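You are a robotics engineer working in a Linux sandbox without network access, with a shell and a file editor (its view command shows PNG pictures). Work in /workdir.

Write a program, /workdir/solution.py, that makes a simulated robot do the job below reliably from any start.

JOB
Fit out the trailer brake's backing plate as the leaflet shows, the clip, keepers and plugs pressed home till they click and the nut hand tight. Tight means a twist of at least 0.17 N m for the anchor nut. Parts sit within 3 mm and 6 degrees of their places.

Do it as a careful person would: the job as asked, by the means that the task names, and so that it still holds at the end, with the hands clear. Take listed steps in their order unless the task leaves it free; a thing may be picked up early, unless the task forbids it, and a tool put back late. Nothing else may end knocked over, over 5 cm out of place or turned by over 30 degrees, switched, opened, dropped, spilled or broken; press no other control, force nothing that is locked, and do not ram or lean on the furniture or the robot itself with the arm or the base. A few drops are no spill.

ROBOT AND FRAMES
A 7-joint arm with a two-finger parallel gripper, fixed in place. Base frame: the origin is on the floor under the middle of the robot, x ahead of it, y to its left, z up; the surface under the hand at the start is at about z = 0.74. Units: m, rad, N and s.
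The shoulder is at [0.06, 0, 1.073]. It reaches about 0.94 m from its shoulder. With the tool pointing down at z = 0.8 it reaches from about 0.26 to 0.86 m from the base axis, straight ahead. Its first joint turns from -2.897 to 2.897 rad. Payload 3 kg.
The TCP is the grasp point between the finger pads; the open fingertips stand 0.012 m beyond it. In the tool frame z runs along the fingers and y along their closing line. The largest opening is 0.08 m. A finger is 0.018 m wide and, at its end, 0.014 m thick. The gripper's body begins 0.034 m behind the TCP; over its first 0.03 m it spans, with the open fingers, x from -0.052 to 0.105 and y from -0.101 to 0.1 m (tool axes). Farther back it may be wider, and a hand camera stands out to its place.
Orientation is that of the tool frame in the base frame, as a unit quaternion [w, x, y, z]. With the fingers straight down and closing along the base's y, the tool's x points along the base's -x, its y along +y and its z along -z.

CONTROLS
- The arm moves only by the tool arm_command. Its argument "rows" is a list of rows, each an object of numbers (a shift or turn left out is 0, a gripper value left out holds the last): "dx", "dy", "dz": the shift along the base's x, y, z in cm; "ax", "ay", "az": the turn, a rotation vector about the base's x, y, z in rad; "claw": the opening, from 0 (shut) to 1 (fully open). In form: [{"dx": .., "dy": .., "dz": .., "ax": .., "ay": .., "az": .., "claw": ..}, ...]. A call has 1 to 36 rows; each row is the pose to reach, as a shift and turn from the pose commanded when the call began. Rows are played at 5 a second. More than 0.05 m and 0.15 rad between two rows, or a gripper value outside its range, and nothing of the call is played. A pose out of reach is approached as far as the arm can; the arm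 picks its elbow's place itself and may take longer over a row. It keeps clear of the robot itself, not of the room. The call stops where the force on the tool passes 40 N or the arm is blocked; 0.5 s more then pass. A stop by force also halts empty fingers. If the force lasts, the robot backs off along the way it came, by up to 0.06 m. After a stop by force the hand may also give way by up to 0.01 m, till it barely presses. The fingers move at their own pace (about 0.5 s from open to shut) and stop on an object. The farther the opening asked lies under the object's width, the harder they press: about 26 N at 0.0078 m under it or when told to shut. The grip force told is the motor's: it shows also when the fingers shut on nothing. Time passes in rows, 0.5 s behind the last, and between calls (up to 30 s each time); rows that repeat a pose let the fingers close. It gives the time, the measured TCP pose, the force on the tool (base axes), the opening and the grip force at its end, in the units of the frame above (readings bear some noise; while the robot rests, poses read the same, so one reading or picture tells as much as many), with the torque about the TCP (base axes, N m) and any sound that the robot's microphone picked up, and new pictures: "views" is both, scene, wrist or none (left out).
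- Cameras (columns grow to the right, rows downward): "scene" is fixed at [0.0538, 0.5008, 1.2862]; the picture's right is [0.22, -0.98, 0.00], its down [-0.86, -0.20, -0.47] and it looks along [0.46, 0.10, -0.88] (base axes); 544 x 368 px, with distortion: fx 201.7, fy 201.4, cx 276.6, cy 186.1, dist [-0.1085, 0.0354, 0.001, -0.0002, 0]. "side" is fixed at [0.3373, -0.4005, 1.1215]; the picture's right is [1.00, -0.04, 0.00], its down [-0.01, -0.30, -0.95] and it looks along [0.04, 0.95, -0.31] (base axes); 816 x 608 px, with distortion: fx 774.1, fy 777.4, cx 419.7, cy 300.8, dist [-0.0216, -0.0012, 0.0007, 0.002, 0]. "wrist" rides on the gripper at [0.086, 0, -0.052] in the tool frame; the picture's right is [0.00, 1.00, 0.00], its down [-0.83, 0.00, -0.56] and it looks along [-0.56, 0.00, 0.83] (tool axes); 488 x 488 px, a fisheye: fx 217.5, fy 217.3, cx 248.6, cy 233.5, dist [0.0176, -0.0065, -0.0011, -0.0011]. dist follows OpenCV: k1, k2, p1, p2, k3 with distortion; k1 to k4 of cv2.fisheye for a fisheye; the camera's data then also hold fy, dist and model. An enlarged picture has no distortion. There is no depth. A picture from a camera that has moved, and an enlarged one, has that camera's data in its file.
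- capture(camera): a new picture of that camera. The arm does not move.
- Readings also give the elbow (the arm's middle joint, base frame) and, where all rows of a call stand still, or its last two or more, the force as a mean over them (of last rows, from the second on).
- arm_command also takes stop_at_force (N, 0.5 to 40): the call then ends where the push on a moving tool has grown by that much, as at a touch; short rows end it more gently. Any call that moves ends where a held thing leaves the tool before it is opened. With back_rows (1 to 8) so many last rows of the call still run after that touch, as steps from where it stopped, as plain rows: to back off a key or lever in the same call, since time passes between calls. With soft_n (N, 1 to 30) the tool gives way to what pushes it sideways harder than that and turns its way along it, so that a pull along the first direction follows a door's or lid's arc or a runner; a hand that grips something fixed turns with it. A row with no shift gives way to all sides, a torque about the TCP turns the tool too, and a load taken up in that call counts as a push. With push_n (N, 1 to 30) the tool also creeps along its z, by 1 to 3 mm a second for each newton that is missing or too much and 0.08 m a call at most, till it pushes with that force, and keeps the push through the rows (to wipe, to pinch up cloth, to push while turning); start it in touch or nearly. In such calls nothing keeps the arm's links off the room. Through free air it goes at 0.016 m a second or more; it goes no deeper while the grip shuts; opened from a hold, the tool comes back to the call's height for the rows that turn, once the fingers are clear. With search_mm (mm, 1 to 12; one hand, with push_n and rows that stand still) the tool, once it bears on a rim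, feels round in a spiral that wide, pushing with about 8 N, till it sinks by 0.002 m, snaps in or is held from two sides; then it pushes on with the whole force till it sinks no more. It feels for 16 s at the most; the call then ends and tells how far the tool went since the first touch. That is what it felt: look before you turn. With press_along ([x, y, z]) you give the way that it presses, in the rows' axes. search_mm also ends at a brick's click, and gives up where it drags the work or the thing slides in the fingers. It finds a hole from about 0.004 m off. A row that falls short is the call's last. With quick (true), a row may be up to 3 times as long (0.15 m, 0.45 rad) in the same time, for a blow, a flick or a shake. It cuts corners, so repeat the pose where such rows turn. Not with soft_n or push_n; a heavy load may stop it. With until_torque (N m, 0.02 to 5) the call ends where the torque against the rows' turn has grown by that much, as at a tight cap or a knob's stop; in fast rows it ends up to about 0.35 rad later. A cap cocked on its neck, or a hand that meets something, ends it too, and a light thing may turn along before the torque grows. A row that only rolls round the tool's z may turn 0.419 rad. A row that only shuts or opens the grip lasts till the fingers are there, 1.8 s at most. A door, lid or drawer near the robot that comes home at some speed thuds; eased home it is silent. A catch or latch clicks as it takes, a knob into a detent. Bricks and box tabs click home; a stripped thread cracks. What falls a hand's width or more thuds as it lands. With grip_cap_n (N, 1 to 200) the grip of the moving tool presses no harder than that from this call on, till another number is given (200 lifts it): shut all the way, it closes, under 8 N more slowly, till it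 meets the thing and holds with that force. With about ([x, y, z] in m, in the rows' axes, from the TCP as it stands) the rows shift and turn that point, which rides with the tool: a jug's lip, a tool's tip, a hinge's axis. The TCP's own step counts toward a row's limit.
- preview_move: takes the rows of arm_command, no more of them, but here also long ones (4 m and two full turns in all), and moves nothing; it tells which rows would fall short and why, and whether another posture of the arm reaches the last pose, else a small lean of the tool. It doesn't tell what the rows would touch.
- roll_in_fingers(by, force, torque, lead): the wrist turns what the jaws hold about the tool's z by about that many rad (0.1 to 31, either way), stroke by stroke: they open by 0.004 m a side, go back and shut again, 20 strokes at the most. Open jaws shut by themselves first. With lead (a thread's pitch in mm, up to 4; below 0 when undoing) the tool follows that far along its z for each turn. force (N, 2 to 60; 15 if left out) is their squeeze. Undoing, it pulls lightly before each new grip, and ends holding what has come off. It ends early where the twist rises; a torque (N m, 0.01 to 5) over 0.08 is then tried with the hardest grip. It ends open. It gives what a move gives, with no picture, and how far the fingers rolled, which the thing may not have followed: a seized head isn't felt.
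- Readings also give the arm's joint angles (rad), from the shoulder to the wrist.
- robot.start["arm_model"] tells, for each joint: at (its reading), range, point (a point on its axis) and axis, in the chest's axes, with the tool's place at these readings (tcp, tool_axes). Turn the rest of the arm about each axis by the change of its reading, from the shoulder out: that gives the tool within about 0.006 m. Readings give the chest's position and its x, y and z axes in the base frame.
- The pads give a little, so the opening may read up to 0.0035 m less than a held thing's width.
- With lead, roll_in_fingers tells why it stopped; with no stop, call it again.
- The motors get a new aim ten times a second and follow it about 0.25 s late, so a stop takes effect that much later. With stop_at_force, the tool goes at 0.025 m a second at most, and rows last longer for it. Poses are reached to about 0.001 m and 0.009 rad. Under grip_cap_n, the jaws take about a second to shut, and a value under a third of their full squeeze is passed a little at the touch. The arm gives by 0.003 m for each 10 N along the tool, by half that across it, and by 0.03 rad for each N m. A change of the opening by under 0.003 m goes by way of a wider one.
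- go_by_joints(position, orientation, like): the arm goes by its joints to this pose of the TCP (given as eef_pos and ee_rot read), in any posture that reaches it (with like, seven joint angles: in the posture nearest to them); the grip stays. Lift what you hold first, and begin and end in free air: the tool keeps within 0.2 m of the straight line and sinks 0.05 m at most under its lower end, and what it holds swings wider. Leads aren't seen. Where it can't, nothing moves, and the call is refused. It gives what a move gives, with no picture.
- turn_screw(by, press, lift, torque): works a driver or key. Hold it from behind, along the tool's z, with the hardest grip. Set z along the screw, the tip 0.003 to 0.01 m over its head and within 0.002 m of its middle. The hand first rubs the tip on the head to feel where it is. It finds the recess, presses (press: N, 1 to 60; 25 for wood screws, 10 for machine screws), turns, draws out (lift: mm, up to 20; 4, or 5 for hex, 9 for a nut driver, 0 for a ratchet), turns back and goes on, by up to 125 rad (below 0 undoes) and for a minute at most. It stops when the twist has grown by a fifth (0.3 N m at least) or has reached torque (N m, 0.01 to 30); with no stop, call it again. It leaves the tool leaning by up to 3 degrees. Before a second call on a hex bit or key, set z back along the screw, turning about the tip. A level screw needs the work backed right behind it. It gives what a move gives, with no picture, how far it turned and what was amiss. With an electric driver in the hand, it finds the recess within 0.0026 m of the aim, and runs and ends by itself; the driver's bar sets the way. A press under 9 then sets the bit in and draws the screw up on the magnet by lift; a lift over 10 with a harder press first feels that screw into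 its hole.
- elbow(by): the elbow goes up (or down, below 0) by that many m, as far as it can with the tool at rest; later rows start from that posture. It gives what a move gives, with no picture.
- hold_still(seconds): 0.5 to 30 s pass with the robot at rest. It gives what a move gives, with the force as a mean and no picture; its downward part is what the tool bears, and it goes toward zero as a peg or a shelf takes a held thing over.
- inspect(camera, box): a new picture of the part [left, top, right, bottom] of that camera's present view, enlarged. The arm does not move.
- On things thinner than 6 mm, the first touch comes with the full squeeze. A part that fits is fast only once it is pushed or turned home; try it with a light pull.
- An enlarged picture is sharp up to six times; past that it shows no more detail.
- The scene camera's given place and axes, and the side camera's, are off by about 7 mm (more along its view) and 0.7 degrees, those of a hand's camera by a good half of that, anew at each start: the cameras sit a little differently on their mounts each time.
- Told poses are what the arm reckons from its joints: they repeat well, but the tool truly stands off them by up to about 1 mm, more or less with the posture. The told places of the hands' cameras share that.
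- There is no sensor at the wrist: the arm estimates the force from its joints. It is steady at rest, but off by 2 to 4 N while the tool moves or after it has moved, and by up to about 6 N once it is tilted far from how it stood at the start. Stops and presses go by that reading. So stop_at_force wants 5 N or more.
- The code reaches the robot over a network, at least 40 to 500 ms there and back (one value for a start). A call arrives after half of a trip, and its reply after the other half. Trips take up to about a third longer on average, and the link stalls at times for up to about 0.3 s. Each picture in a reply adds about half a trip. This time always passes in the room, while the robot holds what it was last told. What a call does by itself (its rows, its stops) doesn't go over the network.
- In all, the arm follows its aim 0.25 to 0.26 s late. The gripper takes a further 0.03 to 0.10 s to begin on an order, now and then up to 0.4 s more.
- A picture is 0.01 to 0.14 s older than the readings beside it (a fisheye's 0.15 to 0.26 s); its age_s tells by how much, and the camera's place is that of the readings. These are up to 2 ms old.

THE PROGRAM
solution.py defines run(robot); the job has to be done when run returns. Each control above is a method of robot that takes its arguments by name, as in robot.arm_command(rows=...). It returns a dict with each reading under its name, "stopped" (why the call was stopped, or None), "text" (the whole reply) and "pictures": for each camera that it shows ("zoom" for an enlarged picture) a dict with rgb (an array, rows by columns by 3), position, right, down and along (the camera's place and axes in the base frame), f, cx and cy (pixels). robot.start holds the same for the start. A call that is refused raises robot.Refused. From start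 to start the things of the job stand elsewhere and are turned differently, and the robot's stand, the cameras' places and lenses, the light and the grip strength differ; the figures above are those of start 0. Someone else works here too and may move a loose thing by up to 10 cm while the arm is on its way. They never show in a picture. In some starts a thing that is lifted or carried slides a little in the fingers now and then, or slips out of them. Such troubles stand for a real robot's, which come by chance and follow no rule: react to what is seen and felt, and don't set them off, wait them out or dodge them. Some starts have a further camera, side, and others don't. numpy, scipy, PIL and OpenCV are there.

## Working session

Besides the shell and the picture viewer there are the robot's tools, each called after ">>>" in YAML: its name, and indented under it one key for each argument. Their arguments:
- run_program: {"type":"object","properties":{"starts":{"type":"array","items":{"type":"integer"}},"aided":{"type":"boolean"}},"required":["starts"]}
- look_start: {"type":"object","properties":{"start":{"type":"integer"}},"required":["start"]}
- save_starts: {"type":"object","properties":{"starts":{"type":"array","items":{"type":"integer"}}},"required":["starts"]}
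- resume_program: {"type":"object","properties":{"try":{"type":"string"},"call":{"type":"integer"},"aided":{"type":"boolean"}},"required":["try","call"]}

Start 0 reads:
time: 0.0
eef_pos: [0.363, 0.3217, 1.072]
ee_rot: [0.0, 0.0, 1.0, 0.0]
force: [0.0, 0.0, 0.0]
wrist_torque: [0.0, 0.0, 0.0]
opening: 0.08
grip_force: 0.0
joint angles: [0.784, -0.318, 0.03, 2.41, 0.01, 1.049, 0.805]
elbow: [0.0441, -0.013, 1.3992]
chest position: [0.0, 0.0001, 1.0729]
chest axes: [[1.0, 0.0, 0.0], [0.0, 1.0, 0.0], [0.0, 0.0, 1.0]]
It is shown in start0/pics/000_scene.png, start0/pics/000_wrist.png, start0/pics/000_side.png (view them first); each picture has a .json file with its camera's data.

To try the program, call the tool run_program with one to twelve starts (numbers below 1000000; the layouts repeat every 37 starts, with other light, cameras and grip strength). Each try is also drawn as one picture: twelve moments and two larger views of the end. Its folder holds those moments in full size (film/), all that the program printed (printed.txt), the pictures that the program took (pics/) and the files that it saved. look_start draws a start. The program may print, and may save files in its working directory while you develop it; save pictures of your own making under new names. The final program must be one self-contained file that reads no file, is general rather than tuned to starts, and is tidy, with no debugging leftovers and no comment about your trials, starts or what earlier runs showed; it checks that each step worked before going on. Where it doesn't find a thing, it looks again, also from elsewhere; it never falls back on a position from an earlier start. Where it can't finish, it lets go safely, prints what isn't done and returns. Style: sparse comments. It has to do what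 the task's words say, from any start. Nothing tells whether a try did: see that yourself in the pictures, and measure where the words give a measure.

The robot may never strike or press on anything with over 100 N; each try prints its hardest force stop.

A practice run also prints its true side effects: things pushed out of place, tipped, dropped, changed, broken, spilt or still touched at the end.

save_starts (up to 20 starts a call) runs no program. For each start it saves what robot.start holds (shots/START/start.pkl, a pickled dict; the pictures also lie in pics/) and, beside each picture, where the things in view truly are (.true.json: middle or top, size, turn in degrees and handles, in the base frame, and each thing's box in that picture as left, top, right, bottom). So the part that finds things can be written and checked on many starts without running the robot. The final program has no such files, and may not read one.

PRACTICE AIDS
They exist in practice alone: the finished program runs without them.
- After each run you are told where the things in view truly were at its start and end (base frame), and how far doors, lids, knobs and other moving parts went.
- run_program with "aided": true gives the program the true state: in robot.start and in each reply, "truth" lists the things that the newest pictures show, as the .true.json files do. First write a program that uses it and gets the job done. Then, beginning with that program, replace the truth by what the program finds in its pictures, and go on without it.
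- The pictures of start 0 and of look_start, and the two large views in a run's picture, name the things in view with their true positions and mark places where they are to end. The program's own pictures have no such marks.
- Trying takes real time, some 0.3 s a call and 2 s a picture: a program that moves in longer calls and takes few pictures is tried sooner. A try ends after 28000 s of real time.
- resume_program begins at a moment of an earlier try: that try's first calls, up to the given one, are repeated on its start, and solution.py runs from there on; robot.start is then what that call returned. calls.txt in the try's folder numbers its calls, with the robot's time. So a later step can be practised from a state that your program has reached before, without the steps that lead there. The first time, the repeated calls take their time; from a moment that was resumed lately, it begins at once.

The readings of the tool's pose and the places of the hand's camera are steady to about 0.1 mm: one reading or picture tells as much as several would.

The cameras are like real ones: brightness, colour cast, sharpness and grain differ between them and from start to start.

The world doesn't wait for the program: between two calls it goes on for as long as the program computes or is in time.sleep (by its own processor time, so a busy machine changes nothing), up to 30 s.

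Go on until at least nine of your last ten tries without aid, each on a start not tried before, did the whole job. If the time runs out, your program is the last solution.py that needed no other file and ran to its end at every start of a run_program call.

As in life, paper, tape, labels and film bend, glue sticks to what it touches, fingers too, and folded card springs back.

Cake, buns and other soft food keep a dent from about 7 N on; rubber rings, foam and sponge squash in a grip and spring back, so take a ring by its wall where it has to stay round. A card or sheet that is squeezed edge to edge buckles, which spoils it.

```bash
cd /workdir; ls -laR . | head -50; for f in start0/pics/*.json; do echo $f; cat $f; echo; done; nproc; free -g; python3 -c "import sys,cv2,scipy,numpy;print(sys.version,cv2.__version__,scipy.__version__,numpy.__version__)"
```

```text
.:
total 16
drwxr-xr-x  4 agent agent 4096 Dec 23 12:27 .
drwxr-xr-x 22 root  root  4096 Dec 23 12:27 ..
drwxr-xr-x  2 agent agent 4096 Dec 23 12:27 pics
drwxr-xr-x  3 agent agent 4096 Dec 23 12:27 start0

./pics:
total 8
drwxr-xr-x 2 agent agent 4096 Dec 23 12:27 .
drwxr-xr-x 4 agent agent 4096 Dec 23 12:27 ..

./start0:
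total 12
drwxr-xr-x 3 agent agent 4096 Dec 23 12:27 .
drwxr-xr-x 4 agent agent 4096 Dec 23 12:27 ..
drwxr-xr-x 2 agent agent 4096 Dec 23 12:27 pics

./start0/pics:
total 1252
drwxr-xr-x 2 agent agent   4096 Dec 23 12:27 .
drwxr-xr-x 3 agent agent   4096 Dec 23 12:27 ..
-rw-r--r-- 1 agent agent    275 Jan  1  1970 000_scene.json
-rw-r--r-- 1 agent agent 273190 Jan  1  1970 000_scene.png
-rw-r--r-- 1 agent agent    275 Jan  1  1970 000_side.json
-rw-r--r-- 1 agent agent 627712 Jan  1  1970 000_side.png
-rw-r--r-- 1 agent agent    271 Jan  1  1970 000_wrist.json
-rw-r--r-- 1 agent agent 353697 Jan  1  1970 000_wrist.png
start0/pics/000_scene.json
{"position": [0.0538, 0.5008, 1.2862], "right": [0.2207, -0.9753, 0.0], "down": [-0.862, -0.1951, -0.4678], "along": [0.4562, 0.1032, -0.8838], "f": 201.7, "cx": 276.6, "cy": 186.1, "fy": 201.4, "dist": [-0.1085, 0.0354, 0.001, -0.0002, 0], "model": "radial", "age_s": 0.045}
start0/pics/000_side.json
{"position": [0.3373, -0.4005, 1.1215], "right": [0.9992, -0.039, 0.0], "down": [-0.0119, -0.305, -0.9523], "along": [0.0372, 0.9516, -0.3052], "f": 774.1, "cx": 419.7, "cy": 300.8, "fy": 777.4, "dist": [-0.0216, -0.0012, 0.0007, 0.002, 0], "model": "radial", "age_s": 0.035}
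start0/pics/000_wrist.json
{"position": [0.276, 0.321, 1.1238], "right": [-0.0014, 1.0, 0.0017], "down": [0.8267, 0.0002, 0.5627], "along": [0.5627, 0.0022, -0.8267], "f": 217.5, "cx": 248.6, "cy": 233.5, "fy": 217.3, "dist": [0.0176, -0.0065, -0.0011, -0.0011], "model": "fisheye", "age_s": 0.237}
2
               total        used        free      shared  buff/cache   available
Mem:               3           0           3           0           0           3
Swap:              0           0           0
3.13.15 (main, Aug  5 2026, 12:25:43) [GCC 15.3.0] 4.12.0 1.16.1 2.3.5
```

View /workdir/start0/pics/000_scene.png

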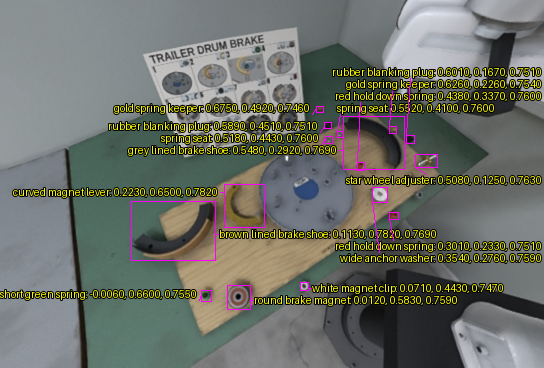

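View /workdir/start0/pics/000_wrist.png

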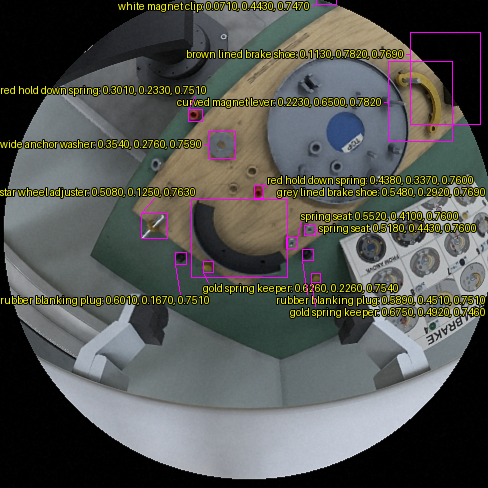

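View /workdir/start0/pics/000_side.png

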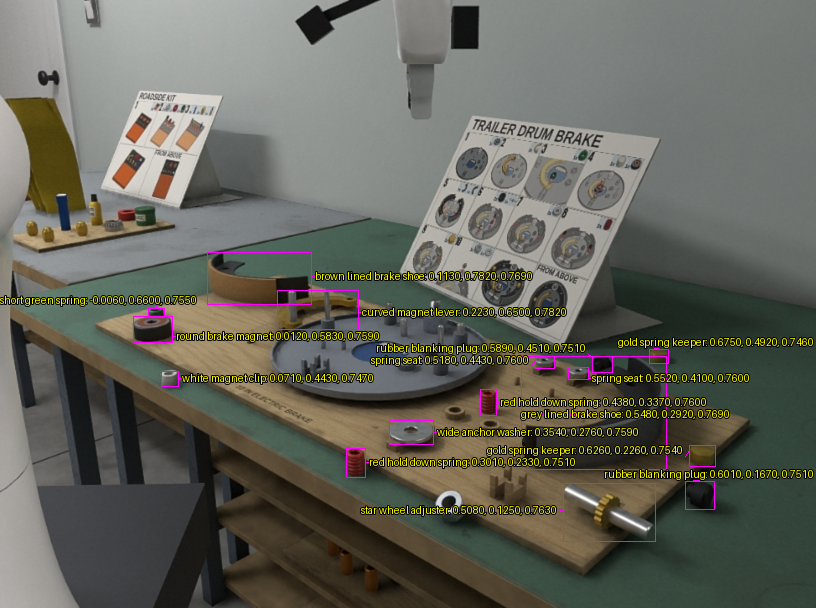

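>>> save_starts:
  starts: [0,1,2,3,4,5,6,7,8,9,10,11]

```text
shots/0: start.pkl, pics/000_scene.true.json, pics/000_wrist.true.json, pics/000_side.true.json
shots/1: start.pkl, pics/000_scene.true.json, pics/000_wrist.true.json, pics/000_side.true.json
shots/2: start.pkl, pics/000_scene.true.json, pics/000_wrist.true.json, pics/000_side.true.json
shots/3: start.pkl, pics/000_scene.true.json, pics/000_wrist.true.json, pics/000_side.true.json
shots/4: start.pkl, pics/000_scene.true.json, pics/000_wrist.true.json, pics/000_side.true.json
shots/5: start.pkl, pics/000_scene.true.json, pics/000_wrist.true.json, pics/000_side.true.json
shots/6: start.pkl, pics/000_scene.true.json, pics/000_wrist.true.json, pics/000_side.true.json
shots/7: start.pkl, pics/000_scene.true.json, pics/000_wrist.true.json, pics/000_side.true.json
shots/8: start.pkl, pics/000_scene.true.json, pics/000_wrist.true.json, pics/000_side.true.json
shots/9: start.pkl, pics/000_scene.true.json, pics/000_wrist.true.json, pics/000_side.true.json
shots/10: start.pkl, pics/000_scene.true.json, pics/000_wrist.true.json, pics/000_side.true.json
shots/11: start.pkl, pics/000_scene.true.json, pics/000_wrist.true.json, pics/000_side.true.json
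```

>>> look_start:
  start: 1

```text
time: 0.0
eef_pos: [0.3743, 0.2865, 1.0812]
ee_rot: [0.0, 0.0, 1.0, 0.0]
force: [0.0, 0.0, 0.0]
wrist_torque: [0.0, 0.0, 0.0]
opening: 0.08
grip_force: 0.0
joint angles: [0.723, -0.379, 0.016, 2.442, 0.007, 1.077, 0.733]
elbow: [0.0291, -0.025, 1.3969]
chest position: [0.0, -0.0001, 1.0731]
chest axes: [[1.0, 0.0, 0.0], [0.0, 1.0, 0.0], [0.0, 0.0, 1.0]]
pictures: runs/002_start1/pics/000_scene.png, runs/002_start1/pics/000_wrist.png, runs/002_start1/pics/000_side.png
```

```bash
cd /workdir; ls shots/0 shots/0/pics; cat shots/0/pics/000_scene.true.json; echo; cat shots/0/pics/000_side.true.json; echo; python3 -c "
import pickle
s=pickle.load(open('shots/0/start.pkl','rb'))
for k,v in s.items():
    if k=='pictures':
        for c,p in v.items(): print(c,{kk:(vv.shape if hasattr(vv,'shape') and kk=='rgb' else vv) for kk,vv in p.items()})
    else: print(k,v)
"
```

```text
shots/0:
pics
start.pkl

shots/0/pics:
000_scene.json
000_scene.png
000_scene.true.json
000_side.json
000_side.png
000_side.true.json
000_wrist.json
000_wrist.png
000_wrist.true.json
{"time_s": 0.0, "things": [{"name": "curved magnet lever", "centre": [0.223, 0.65, 0.782], "size": [0.081, 0.141, 0.051], "yaw": -45.0, "tilt": 0, "foot_top_z": [0.757, 0.808], "box": [224, 184, 264, 227]}, {"name": "short green spring", "centre": [-0.006, 0.66, 0.755], "size": [0.022, 0.022, 0.012], "yaw": 115.0, "tilt": 0, "foot_top_z": [0.749, 0.761], "box": [201, 290, 211, 301]}, {"name": "round brake magnet", "centre": [0.012, 0.583, 0.759], "size": [0.05, 0.05, 0.02], "yaw": 9.0, "tilt": 0, "foot_top_z": [0.749, 0.769], "box": [227, 285, 250, 309]}, {"name": "brown lined brake shoe", "centre": [0.113, 0.782, 0.769], "size": [0.108, 0.223, 0.04], "yaw": 50.0, "tilt": 0, "foot_top_z":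 [0.749, 0.789], "box": [131, 201, 215, 260]}, {"name": "grey lined brake shoe", "centre": [0.548, 0.292, 0.769], "size": [0.108, 0.223, 0.04], "yaw": -45.0, "tilt": 0, "foot_top_z": [0.749, 0.789], "box": [343, 116, 404, 169]}, {"name": "star wheel adjuster", "centre": [0.508, 0.125, 0.763], "size": [0.08, 0.028, 0.028], "yaw": 130.0, "tilt": 0, "foot_top_z": [0.749, 0.777], "box": [415, 154, 437, 167]}, {"name": "spring seat", "centre": [0.518, 0.443, 0.76], "size": [0.022, 0.022, 0.006], "yaw": -45.0, "tilt": 0, "foot_top_z": [0.757, 0.763], "box": [325, 136, 332, 143]}, {"name": "red hold down spring", "centre": [0.301, 0.233, 0.751], "size": [0.017, 0.017, 0.022], "yaw": 19.0, "tilt": 0, "foot_top_z": [0.74, 0.762], "box": [389, 212, 398, 219]}, {"name": "spring seat", "centre": [0.552, 0.41, 0.76], "size": [0.022, 0.022, 0.006], "yaw": -45.0, "tilt": 0, "foot_top_z": [0.757, 0.763], "box": [337, 131, 343, 137]}, {"name": "red hold down spring", "centre": [0.438, 0.337, 0.76], "size": [0.017, 0.017, 0.022], "yaw": 140.0, "tilt": 0, "foot_top_z": [0.749, 0.771], "box": [357, 162, 364, 170]}, {"name": "wide anchor washer", "centre": [0.354, 0.276, 0.759], "size": [0.044, 0.044, 0.004], "yaw": -45.0, "tilt": 0, "foot_top_z": [0.757, 0.761], "box": [372, 187, 387, 202]}, {"name": "white magnet clip", "centre": [0.071, 0.443, 0.747], "size": [0.018, 0.018, 0.014], "yaw": 149.0, "tilt": 180, "foot_top_z": [0.74, 0.754], "box": [300, 282, 308, 290]}, {"name": "gold spring keeper", "centre": [0.626, 0.226, 0.754], "size": [0.022, 0.022, 0.011], "yaw": 73.0, "tilt": 0, "foot_top_z": [0.749, 0.76], "box": [389, 126, 396, 133]}, {"name": "rubber blanking plug", "centre": [0.589, 0.451, 0.751], "size": [0.022, 0.022, 0.019], "yaw": -47.0, "tilt": 90, "foot_top_z": [0.736, 0.766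], "box": [324, 122, 331, 128]}, {"name": "gold spring keeper", "centre": [0.675, 0.492, 0.746], "size": [0.022, 0.022, 0.011], "yaw": 53.0, "tilt": 0, "foot_top_z": [0.74, 0.751], "box": [316, 106, 323, 112]}, {"name": "rubber blanking plug", "centre": [0.601, 0.167, 0.751], "size": [0.022, 0.022, 0.019], "yaw": 43.0, "tilt": 90, "foot_top_z": [0.736, 0.766], "box": [406, 135, 414, 143]}]}
{"time_s": 0.0, "things": [{"name": "curved magnet lever", "centre": [0.223, 0.65, 0.782], "size": [0.081, 0.141, 0.051], "yaw": -45.0, "tilt": 0, "foot_top_z": [0.757, 0.808], "box": [277, 290, 358, 329]}, {"name": "short green spring", "centre": [-0.006, 0.66, 0.755], "size": [0.022, 0.022, 0.012], "yaw": 115.0, "tilt": 0, "foot_top_z": [0.749, 0.761], "box": [148, 308, 164, 317]}, {"name": "round brake magnet", "centre": [0.012, 0.583, 0.759], "size": [0.05, 0.05, 0.02], "yaw": 9.0, "tilt": 0, "foot_top_z": [0.749, 0.769], "box": [133, 316, 172, 342]}, {"name": "brown lined brake shoe", "centre": [0.113, 0.782, 0.769], "size": [0.108, 0.223, 0.04], "yaw": 50.0, "tilt": 0, "foot_top_z": [0.749, 0.789], "box": [207, 252, 311, 304]}, {"name": "grey lined brake shoe", "centre": [0.548, 0.292, 0.769], "size": [0.108, 0.223, 0.04], "yaw": -45.0, "tilt": 0, "foot_top_z": [0.749, 0.789], "box": [521, 356, 666, 469]}, {"name": "star wheel adjuster", "centre": [0.508, 0.125, 0.763], "size": [0.08, 0.028, 0.028], "yaw": 130.0, "tilt": 0, "foot_top_z": [0.749, 0.777], "box": [563, 483, 655, 541]}, {"name": "spring seat", "centre": [0.518, 0.443, 0.76], "size": [0.022, 0.022, 0.006], "yaw": -45.0, "tilt": 0, "foot_top_z": [0.757, 0.763], "box": [535, 356, 554, 368]}, {"name": "red hold down spring", "centre": [0.301, 0.233, 0.751], "size": [0.017, 0.017, 0.022], "yaw": 19.0, "tilt": 0, "foot_top_z":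 [0.74, 0.762], "box": [346, 448, 365, 477]}, {"name": "spring seat", "centre": [0.552, 0.41, 0.76], "size": [0.022, 0.022, 0.006], "yaw": -45.0, "tilt": 0, "foot_top_z": [0.757, 0.763], "box": [568, 367, 588, 379]}, {"name": "red hold down spring", "centre": [0.438, 0.337, 0.76], "size": [0.017, 0.017, 0.022], "yaw": 140.0, "tilt": 0, "foot_top_z": [0.749, 0.771], "box": [480, 389, 496, 415]}, {"name": "wide anchor washer", "centre": [0.354, 0.276, 0.759], "size": [0.044, 0.044, 0.004], "yaw": -45.0, "tilt": 0, "foot_top_z": [0.757, 0.761], "box": [389, 420, 433, 444]}, {"name": "white magnet clip", "centre": [0.071, 0.443, 0.747], "size": [0.018, 0.018, 0.014], "yaw": 149.0, "tilt": 180, "foot_top_z": [0.74, 0.754], "box": [161, 371, 178, 386]}, {"name": "gold spring keeper", "centre": [0.626, 0.226, 0.754], "size": [0.022, 0.022, 0.011], "yaw": 73.0, "tilt": 0, "foot_top_z": [0.749, 0.76], "box": [689, 445, 715, 466]}, {"name": "rubber blanking plug", "centre": [0.589, 0.451, 0.751], "size": [0.022, 0.022, 0.019], "yaw": -47.0, "tilt": 90, "foot_top_z": [0.736, 0.766], "box": [592, 356, 612, 372]}, {"name": "gold spring keeper", "centre": [0.675, 0.492, 0.746], "size": [0.022, 0.022, 0.011], "yaw": 53.0, "tilt": 0, "foot_top_z": [0.74, 0.751], "box": [649, 349, 668, 363]}, {"name": "rubber blanking plug", "centre": [0.601, 0.167, 0.751], "size": [0.022, 0.022, 0.019], "yaw": 43.0, "tilt": 90, "foot_top_z": [0.736, 0.766], "box": [685, 481, 714, 509]}]}
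stopped None
text time: 0.0
eef_pos: [0.363, 0.3217, 1.072]
ee_rot: [0.0, 0.0, 1.0, 0.0]
force: [0.0, 0.0, 0.0]
wrist_torque: [0.0, 0.0, 0.0]
opening: 0.08
grip_force: 0.0
joint angles: [0.784, -0.318, 0.03, 2.41, 0.01, 1.049, 0.805]
elbow: [0.0441, -0.013, 1.3992]
chest position: [0.0, 0.0001, 1.0729]
chest axes: [[1.0, 0.0, 0.0], [0.0, 1.0, 0.0], [0.0, 0.0, 1.0]]
time 0.0
eef_pos [0.363, 0.3217, 1.072]
ee_rot [0.0, 0.0, 1.0, 0.0]
force [0.0, 0.0, 0.0]
wrist_torque [0.0, 0.0, 0.0]
opening 0.08
grip_force 0.0
joint angles [0.784, -0.318, 0.03, 2.41, 0.01, 1.049, 0.805]
elbow [0.0441, -0.013, 1.3992]
chest position [0.0, 0.0001, 1.0729]
chest axes [[1.0, 0.0, 0.0], [0.0, 1.0, 0.0], [0.0, 0.0, 1.0]]
scene {'position': array([0.0538, 0.5008, 1.2862]), 'right': array([ 0.2207, -0.9753,  0.    ]), 'down': array([-0.862 , -0.1951, -0.4678]), 'along': array([ 0.4562,  0.1032, -0.8838]), 'f': 201.7, 'cx': 276.6, 'cy': 186.1, 'fy': 201.4, 'dist': array([-0.1085,  0.0354,  0.001 , -0.0002,  0.    ]), 'model': 'radial', 'age_s': 0.045, 'rgb': (368, 544, 3)}
wrist {'position': array([0.276 , 0.321 , 1.1238]), 'right': array([-0.0014,  1.    ,  0.0017]), 'down': array([8.267e-01, 2.000e-04, 5.627e-01]), 'along': array([ 0.5627,  0.0022, -0.8267]), 'f': 217.5, 'cx': 248.6, 'cy': 233.5, 'fy': 217.3, 'dist': array([ 0.0176, -0.0065, -0.0011, -0.0011]), 'model': 'fisheye', 'age_s': 0.237, 'rgb': (488, 488, 3)}
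side {'position': array([ 0.3373, -0.4005,  1.1215]), 'right': array([ 0.9992, -0.039 ,  0.    ]), 'down': array([-0.0119, -0.305 , -0.9523]), 'along': array([ 0.0372,  0.9516, -0.3052]), 'f': 774.1, 'cx': 419.7, 'cy': 300.8, 'fy': 777.4, 'dist': array([-0.0216, -0.0012,  0.0007,  0.002 ,  0.    ]), 'model': 'radial', 'age_s': 0.035, 'rgb': (608, 816, 3)}
arm_model {'at': [0.78348, -0.31713, 0.02932, 2.40978, 0.01117, 1.04894, 0.80547], 'range': [[-2.86234, 2.86234], [-1.72788, 1.72788], [-2.86234, 2.86234], [0.10472, 3.03687], [-2.86234, 2.86234], [-0.57596, 3.12414], [-3.64774, 2.07694]], 'point': [[0.06, 0.0, 0.0], [0.06, 0.0, 0.0], [-0.0098, -0.0695, 0.3003], [0.044, -0.0125, 0.326], [0.3023, 0.258, 0.206], [0.3023, 0.258, 0.206], [0.3632, 0.3215, 0.099]], 'axis': [[0.0, 0.0, 1.0], [-0.7057, 0.7085, 0.0], [-0.2209, -0.22, 0.9502], [-0.7252, 0.6885, -0.0092], [0.6001, 0.6255, -0.4986], [-0.7214, 0.6926, 0.0006], [-0.0006, 0.0002, -1.0]], 'slides': [False, False, False, False, False, False, False], 'tcp': [0.3631, 0.3215, -0.001], 'tool_axes': [[-1.0, -0.0004, 0.0006], [-0.0004, 1.0, 0.0002], [-0.0006, 0.0002, -1.0]]}
```

View /workdir/runs/002_start1/pics/000_side.png

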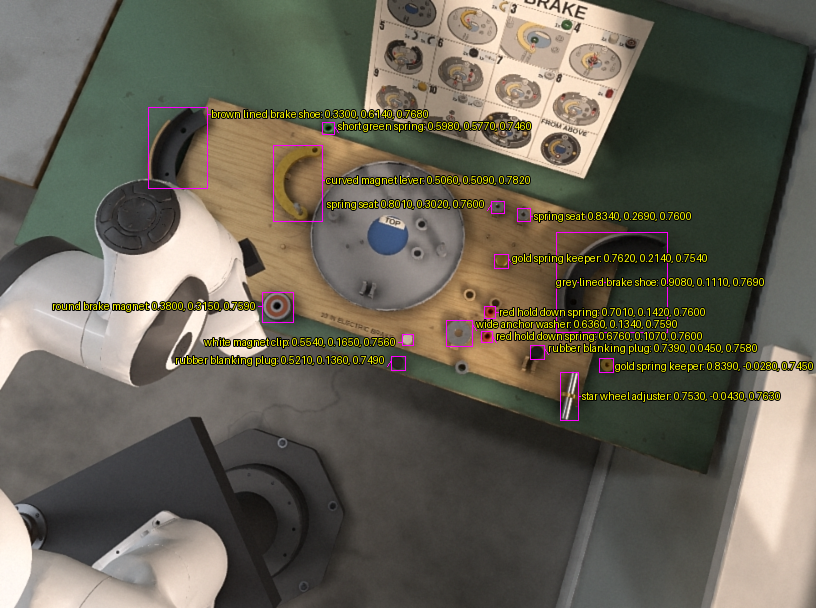

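View /workdir/shots/0/pics/000_side.png

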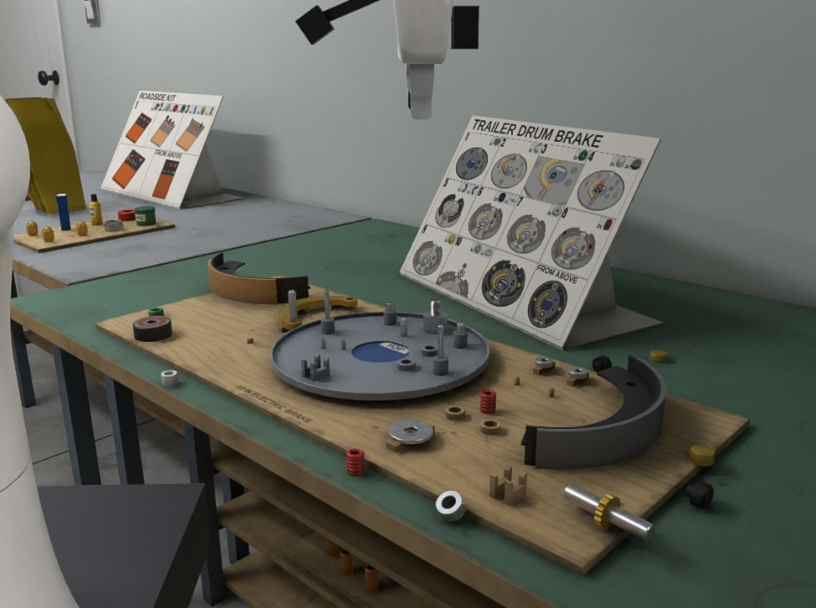

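>>> save_starts:
  starts: [12,13,14,15,16,17,18,19,20,21,22,23,24]

```text
shots/12: start.pkl, pics/000_scene.true.json, pics/000_wrist.true.json, pics/000_side.true.json
shots/13: start.pkl, pics/000_scene.true.json, pics/000_wrist.true.json, pics/000_side.true.json
shots/14: start.pkl, pics/000_scene.true.json, pics/000_wrist.true.json, pics/000_side.true.json
shots/15: start.pkl, pics/000_scene.true.json, pics/000_wrist.true.json, pics/000_side.true.json
shots/16: start.pkl, pics/000_scene.true.json, pics/000_wrist.true.json, pics/000_side.true.json
shots/17: start.pkl, pics/000_scene.true.json, pics/000_wrist.true.json, pics/000_side.true.json
shots/18: start.pkl, pics/000_scene.true.json, pics/000_wrist.true.json, pics/000_side.true.json
shots/19: start.pkl, pics/000_scene.true.json, pics/000_wrist.true.json, pics/000_side.true.json
shots/20: start.pkl, pics/000_scene.true.json, pics/000_wrist.true.json, pics/000_side.true.json
shots/21: start.pkl, pics/000_scene.true.json, pics/000_wrist.true.json, pics/000_side.true.json
shots/22: start.pkl, pics/000_scene.true.json, pics/000_wrist.true.json, pics/000_side.true.json
shots/23: start.pkl, pics/000_scene.true.json, pics/000_wrist.true.json, pics/000_side.true.json
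shots/24: start.pkl, pics/000_scene.true.json, pics/000_wrist.true.json, pics/000_side.true.json
```

```bash
cd /workdir; cat > lst.py <<'E'
import json,glob,pickle,sys
import numpy as np
for s in sorted([int(x.split('/')[1]) for x in glob.glob('shots/*')]):
    if len(sys.argv)>1 and str(s) not in sys.argv[1:]: continue
    st=pickle.load(open(f'shots/{s}/start.pkl','rb'))
    print('==',s,st['eef_pos'],st['ee_rot'],{c:(np.round(p['position'],2).tolist(),p['f'],p['rgb'].shape) for c,p in st['pictures'].items()})
    seen={}
    for f in glob.glob(f'shots/{s}/pics/*.true.json'):
        for t in json.load(open(f))['things']:
            seen[(t['name'],tuple(t['centre']))]=t
    for k in sorted(seen):
        t=seen[k]; print('   ',t['name'],t['centre'],t['size'],t['yaw'],t['tilt'],t['foot_top_z'],{a:b for a,b in t.items() if a not in('name','centre','size','yaw','tilt','foot_top_z','box')})
E
python3 lst.py 0 1 2 3 4 5
```

```text
== 0 [0.363, 0.3217, 1.072] [0.0, 0.0, 1.0, 0.0] {'scene': ([0.05, 0.5, 1.29], 201.7, (368, 544, 3)), 'wrist': ([0.28, 0.32, 1.12], 217.5, (488, 488, 3)), 'side': ([0.34, -0.4, 1.12], 774.1, (608, 816, 3))}
    brown lined brake shoe [0.113, 0.782, 0.769] [0.108, 0.223, 0.04] 50.0 0 [0.749, 0.789] {}
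    curved magnet lever [0.223, 0.65, 0.782] [0.081, 0.141, 0.051] -45.0 0 [0.757, 0.808] {}
    gold spring keeper [0.626, 0.226, 0.754] [0.022, 0.022, 0.011] 73.0 0 [0.749, 0.76] {}
    gold spring keeper [0.675, 0.492, 0.746] [0.022, 0.022, 0.011] 53.0 0 [0.74, 0.751] {}
    grey lined brake shoe [0.548, 0.292, 0.769] [0.108, 0.223, 0.04] -45.0 0 [0.749, 0.789] {}
    red hold down spring [0.301, 0.233, 0.751] [0.017, 0.017, 0.022] 19.0 0 [0.74, 0.762] {}
    red hold down spring [0.438, 0.337, 0.76] [0.017, 0.017, 0.022] 140.0 0 [0.749, 0.771] {}
    round brake magnet [0.012, 0.583, 0.759] [0.05, 0.05, 0.02] 9.0 0 [0.749, 0.769] {}
    rubber blanking plug [0.589, 0.451, 0.751] [0.022, 0.022, 0.019] -47.0 90 [0.736, 0.766] {}
    rubber blanking plug [0.601, 0.167, 0.751] [0.022, 0.022, 0.019] 43.0 90 [0.736, 0.766] {}
    short green spring [-0.006, 0.66, 0.755] [0.022, 0.022, 0.012] 115.0 0 [0.749, 0.761] {}
    spring seat [0.518, 0.443, 0.76] [0.022, 0.022, 0.006] -45.0 0 [0.757, 0.763] {}
    spring seat [0.552, 0.41, 0.76] [0.022, 0.022, 0.006] -45.0 0 [0.757, 0.763] {}
    star wheel adjuster [0.508, 0.125, 0.763] [0.08, 0.028, 0.028] 130.0 0 [0.749, 0.777] {}
    white magnet clip [0.071, 0.443, 0.747] [0.018, 0.018, 0.014] 149.0 180 [0.74, 0.754] {}
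    wide anchor washer [0.354, 0.276, 0.759] [0.044, 0.044, 0.004] -45.0 0 [0.757, 0.761] {}
== 1 [0.3743, 0.2865, 1.0812] [0.0, 0.0, 1.0, 0.0] {'scene': ([0.4, 0.64, 1.29], 218.5, (368, 544, 3)), 'wrist': ([0.29, 0.29, 1.13], 217.5, (488, 488, 3)), 'side': ([0.5, 0.03, 1.9], 669.3, (608, 816, 3))}
    brown lined brake shoe [0.33, 0.614, 0.768] [0.108, 0.223, 0.04] -16.0 6 [0.736, 0.799] {}
    curved magnet lever [0.506, 0.509, 0.782] [0.081, 0.141, 0.051] -45.0 0 [0.757, 0.808] {}
    gold spring keeper [0.762, 0.214, 0.754] [0.022, 0.022, 0.011] -157.0 0 [0.749, 0.76] {}
    gold spring keeper [0.839, -0.028, 0.745] [0.022, 0.022, 0.011] -18.0 180 [0.74, 0.751] {}
    grey lined brake shoe [0.908, 0.111, 0.769] [0.108, 0.223, 0.04] 97.0 0 [0.749, 0.789] {}
    red hold down spring [0.676, 0.107, 0.76] [0.017, 0.017, 0.022] -1.0 0 [0.749, 0.771] {}
    red hold down spring [0.701, 0.142, 0.76] [0.017, 0.017, 0.022] -155.0 0 [0.749, 0.771] {}
    round brake magnet [0.38, 0.315, 0.759] [0.05, 0.05, 0.02] 145.0 0 [0.749, 0.769] {}
    rubber blanking plug [0.521, 0.136, 0.749] [0.022, 0.022, 0.019] -107.0 0 [0.74, 0.759] {}
    rubber blanking plug [0.739, 0.045, 0.758] [0.022, 0.022, 0.019] -25.0 0 [0.749, 0.768] {}
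    short green spring [0.598, 0.577, 0.746] [0.022, 0.022, 0.012] -60.0 0 [0.74, 0.752] {}
    spring seat [0.801, 0.302, 0.76] [0.022, 0.022, 0.006] -45.0 0 [0.757, 0.763] {}
    spring seat [0.834, 0.269, 0.76] [0.022, 0.022, 0.006] -45.0 0 [0.757, 0.763] {}
    star wheel adjuster [0.753, -0.043, 0.763] [0.08, 0.028, 0.028] -132.0 11 [0.746, 0.779] {}
    white magnet clip [0.554, 0.165, 0.756] [0.018, 0.018, 0.014] -141.0 0 [0.749, 0.763] {}
    wide anchor washer [0.636, 0.134, 0.759] [0.044, 0.044, 0.004] -45.0 0 [0.757, 0.761] {}
== 2 [0.216, 0.4874, 1.08] [0.0, 0.0, 1.0, -0.002] {'scene': ([0.22, -0.64, 1.29], 206.7, (368, 544, 3)), 'wrist': ([0.13, 0.49, 1.13], 217.5, (488, 488, 3)), 'side': ([0.34, 0.24, 1.85], 747.0, (608, 816, 3))}
    brown lined brake shoe [0.384, 0.541, 0.769] [0.108, 0.223, 0.04] -45.0 0 [0.749, 0.789] {}
    curved magnet lever [0.471, 0.473, 0.782] [0.081, 0.141, 0.051] -45.0 0 [0.757, 0.808] {}
    gold spring keeper [0.718, 0.216, 0.754] [0.022, 0.022, 0.011] 120.0 0 [0.749, 0.76] {}
    gold spring keeper [0.729, 0.378, 0.746] [0.022, 0.022, 0.011] 35.0 0 [0.74, 0.751] {}
    grey lined brake shoe [0.796, 0.115, 0.769] [0.108, 0.223, 0.04] -45.0 0 [0.749, 0.789] {}
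    red hold down spring [0.674, 0.039, 0.76] [0.017, 0.017, 0.022] 52.0 0 [0.749, 0.771] {}
    red hold down spring [0.68, 0.145, 0.76] [0.017, 0.017, 0.022] -43.0 0 [0.749, 0.771] {}
    round brake magnet [0.279, 0.603, 0.756] [0.05, 0.05, 0.02] 73.0 14 [0.738, 0.774] {}
    rubber blanking plug [0.649, -0.044, 0.749] [0.022, 0.022, 0.019] 21.0 0 [0.74, 0.759] {}
    rubber blanking plug [0.748, -0.076, 0.758] [0.022, 0.022, 0.019] -135.0 0 [0.749, 0.768] {}
    short green spring [0.286, 0.408, 0.755] [0.022, 0.022, 0.012] -43.0 0 [0.749, 0.761] {}
    spring seat [0.766, 0.267, 0.76] [0.022, 0.022, 0.006] -45.0 0 [0.757, 0.763] {}
    spring seat [0.799, 0.233, 0.76] [0.022, 0.022, 0.006] -45.0 0 [0.757, 0.763] {}
    star wheel adjuster [0.916, -0.036, 0.754] [0.08, 0.028, 0.028] -138.0 22 [0.736, 0.772] {}
    white magnet clip [0.332, 0.372, 0.756] [0.018, 0.018, 0.014] 180.0 0 [0.749, 0.763] {}
    wide anchor washer [0.601, 0.099, 0.759] [0.044, 0.044, 0.004] -45.0 0 [0.757, 0.761] {}
== 3 [0.3961, 0.2296, 1.0874] [0.0, 0.0, 1.0, 0.0] {'scene': ([0.4, 0.65, 1.45], 251.5, (368, 544, 3)), 'wrist': ([0.31, 0.23, 1.14], 217.5, (488, 488, 3)), 'side': ([-0.59, 0.79, 1.59], 810.3, (608, 816, 3))}
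    brown lined brake shoe [0.251, 0.615, 0.766] [0.108, 0.223, 0.04] -128.0 5 [0.738, 0.795] {}
    curved magnet lever [0.4, 0.473, 0.782] [0.081, 0.141, 0.051] -45.0 0 [0.757, 0.808] {}
    gold spring keeper [0.473, 0.083, 0.754] [0.022, 0.022, 0.011] -147.0 0 [0.749, 0.76] {}
    gold spring keeper [0.778, 0.004, 0.746] [0.022, 0.022, 0.011] 173.0 0 [0.74, 0.751] {}
    grey lined brake shoe [0.725, 0.115, 0.769] [0.108, 0.223, 0.04] -45.0 0 [0.749, 0.789] {}
    red hold down spring [0.549, 0.009, 0.76] [0.017, 0.017, 0.022] -133.0 0 [0.749, 0.771] {}
    red hold down spring [0.576, 0.486, 0.751] [0.017, 0.017, 0.022] -63.0 0 [0.74, 0.762] {}
    round brake magnet [0.24, 0.331, 0.759] [0.05, 0.05, 0.02] -152.0 0 [0.749, 0.769] {}
    rubber blanking plug [0.383, 0.12, 0.749] [0.022, 0.022, 0.019] -13.0 180 [0.74, 0.759] {}
    rubber blanking plug [0.684, 0.363, 0.749] [0.022, 0.022, 0.019] -175.0 0 [0.74, 0.759] {}
    short green spring [0.471, 0.54, 0.755] [0.022, 0.022, 0.012] 43.0 0 [0.749, 0.761] {}
    spring seat [0.695, 0.267, 0.76] [0.022, 0.022, 0.006] -45.0 0 [0.757, 0.763] {}
    spring seat [0.728, 0.233, 0.76] [0.022, 0.022, 0.006] -45.0 0 [0.757, 0.763] {}
    star wheel adjuster [0.624, -0.046, 0.763] [0.08, 0.028, 0.028] -160.0 0 [0.749, 0.777] {}
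    white magnet clip [0.169, 0.354, 0.747] [0.018, 0.018, 0.014] -20.0 0 [0.74, 0.754] {}
    wide anchor washer [0.53, 0.099, 0.759] [0.044, 0.044, 0.004] -45.0 0 [0.757, 0.761] {}
== 4 [0.3879, 0.1342, 1.0802] [0.0, 0.0, 1.0, 0.0] {'scene': ([0.4, -0.49, 1.29], 252.0, (368, 544, 3)), 'wrist': ([0.3, 0.13, 1.13], 217.5, (488, 488, 3)), 'side': ([0.17, -0.12, 2.15], 810.3, (608, 816, 3))}
    brown lined brake shoe [0.344, 0.518, 0.769] [0.108, 0.223, 0.04] -76.0 0 [0.749, 0.789] {}
    curved magnet lever [0.435, 0.367, 0.782] [0.081, 0.141, 0.051] -45.0 0 [0.757, 0.808] {}
    gold spring keeper [0.627, 0.061, 0.754] [0.022, 0.022, 0.011] -72.0 0 [0.749, 0.76] {}
    gold spring keeper [0.853, -0.015, 0.754] [0.022, 0.022, 0.011] 96.0 0 [0.749, 0.76] {}
    grey lined brake shoe [0.76, 0.009, 0.769] [0.108, 0.223, 0.04] -45.0 0 [0.749, 0.789] {}
    red hold down spring [0.391, 0.098, 0.76] [0.017, 0.017, 0.022] -25.0 0 [0.749, 0.771] {}
    red hold down spring [0.488, -0.047, 0.751] [0.017, 0.017, 0.022] 131.0 0 [0.74, 0.762] {}
    round brake magnet [0.247, 0.288, 0.759] [0.05, 0.05, 0.02] -30.0 0 [0.749, 0.769] {}
    rubber blanking plug [0.484, 0.023, 0.758] [0.022, 0.022, 0.019] -117.0 0 [0.749, 0.768] {}
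    rubber blanking plug [0.548, -0.103, 0.751] [0.022, 0.022, 0.019] -46.0 90 [0.736, 0.766] {}
    short green spring [0.417, 0.051, 0.751] [0.022, 0.022, 0.012] -131.0 30 [0.74, 0.762] {}
    spring seat [0.73, 0.161, 0.76] [0.022, 0.022, 0.006] -45.0 0 [0.757, 0.763] {}
    spring seat [0.764, 0.127, 0.76] [0.022, 0.022, 0.006] -45.0 0 [0.757, 0.763] {}
    star wheel adjuster [0.688, -0.189, 0.763] [0.08, 0.028, 0.028] 9.0 0 [0.749, 0.777] {}
    white magnet clip [0.363, 0.144, 0.756] [0.018, 0.018, 0.014] 126.0 0 [0.749, 0.763] {}
    wide anchor washer [0.566, -0.007, 0.759] [0.044, 0.044, 0.004] -45.0 0 [0.757, 0.761] {}
== 5 [0.335, 0.4123, 1.0172] [0.0, -0.001, 1.0, 0.0] {'scene': ([0.22, -0.49, 1.45], 235.3, (368, 544, 3)), 'wrist': ([0.25, 0.41, 1.07], 217.5, (488, 488, 3)), 'side': ([0.33, 0.05, 1.82], 684.6, (608, 816, 3))}
    brown lined brake shoe [0.419, 0.365, 0.769] [0.108, 0.223, 0.04] -45.0 0 [0.749, 0.789] {}
    curved magnet lever [0.506, 0.297, 0.782] [0.081, 0.141, 0.051] -45.0 0 [0.757, 0.808] {}
    gold spring keeper [0.464, 0.035, 0.754] [0.022, 0.022, 0.011] -107.0 0 [0.749, 0.76] {}
    gold spring keeper [0.532, -0.05, 0.754] [0.022, 0.022, 0.011] -23.0 0 [0.749, 0.76] {}
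    grey lined brake shoe [0.831, -0.062, 0.769] [0.108, 0.223, 0.04] -45.0 0 [0.749, 0.789] {}
    red hold down spring [0.61, -0.146, 0.751] [0.017, 0.017, 0.022] 102.0 0 [0.74, 0.762] {}
    red hold down spring [0.756, -0.211, 0.76] [0.017, 0.017, 0.022] 105.0 0 [0.749, 0.771] {}
    round brake magnet [0.302, 0.227, 0.759] [0.05, 0.05, 0.02] -81.0 0 [0.749, 0.769] {}
    rubber blanking plug [0.798, 0.03, 0.759] [0.022, 0.022, 0.019] 6.0 12 [0.747, 0.771] {}
    rubber blanking plug [0.897, -0.137, 0.758] [0.022, 0.022, 0.019] -161.0 0 [0.749, 0.768] {}
    short green spring [0.316, 0.387, 0.755] [0.022, 0.022, 0.012] -42.0 0 [0.749, 0.761] {}
    spring seat [0.801, 0.09, 0.76] [0.022, 0.022, 0.006] -45.0 0 [0.757, 0.763] {}
    spring seat [0.834, 0.057, 0.76] [0.022, 0.022, 0.006] -45.0 0 [0.757, 0.763] {}
    star wheel adjuster [0.657, -0.196, 0.754] [0.08, 0.028, 0.028] -35.0 0 [0.74, 0.768] {}
    white magnet clip [0.357, 0.149, 0.756] [0.018, 0.018, 0.014] 121.0 0 [0.749, 0.763] {}
    wide anchor washer [0.636, -0.078, 0.759] [0.044, 0.044, 0.004] -45.0 0 [0.757, 0.761] {}
```

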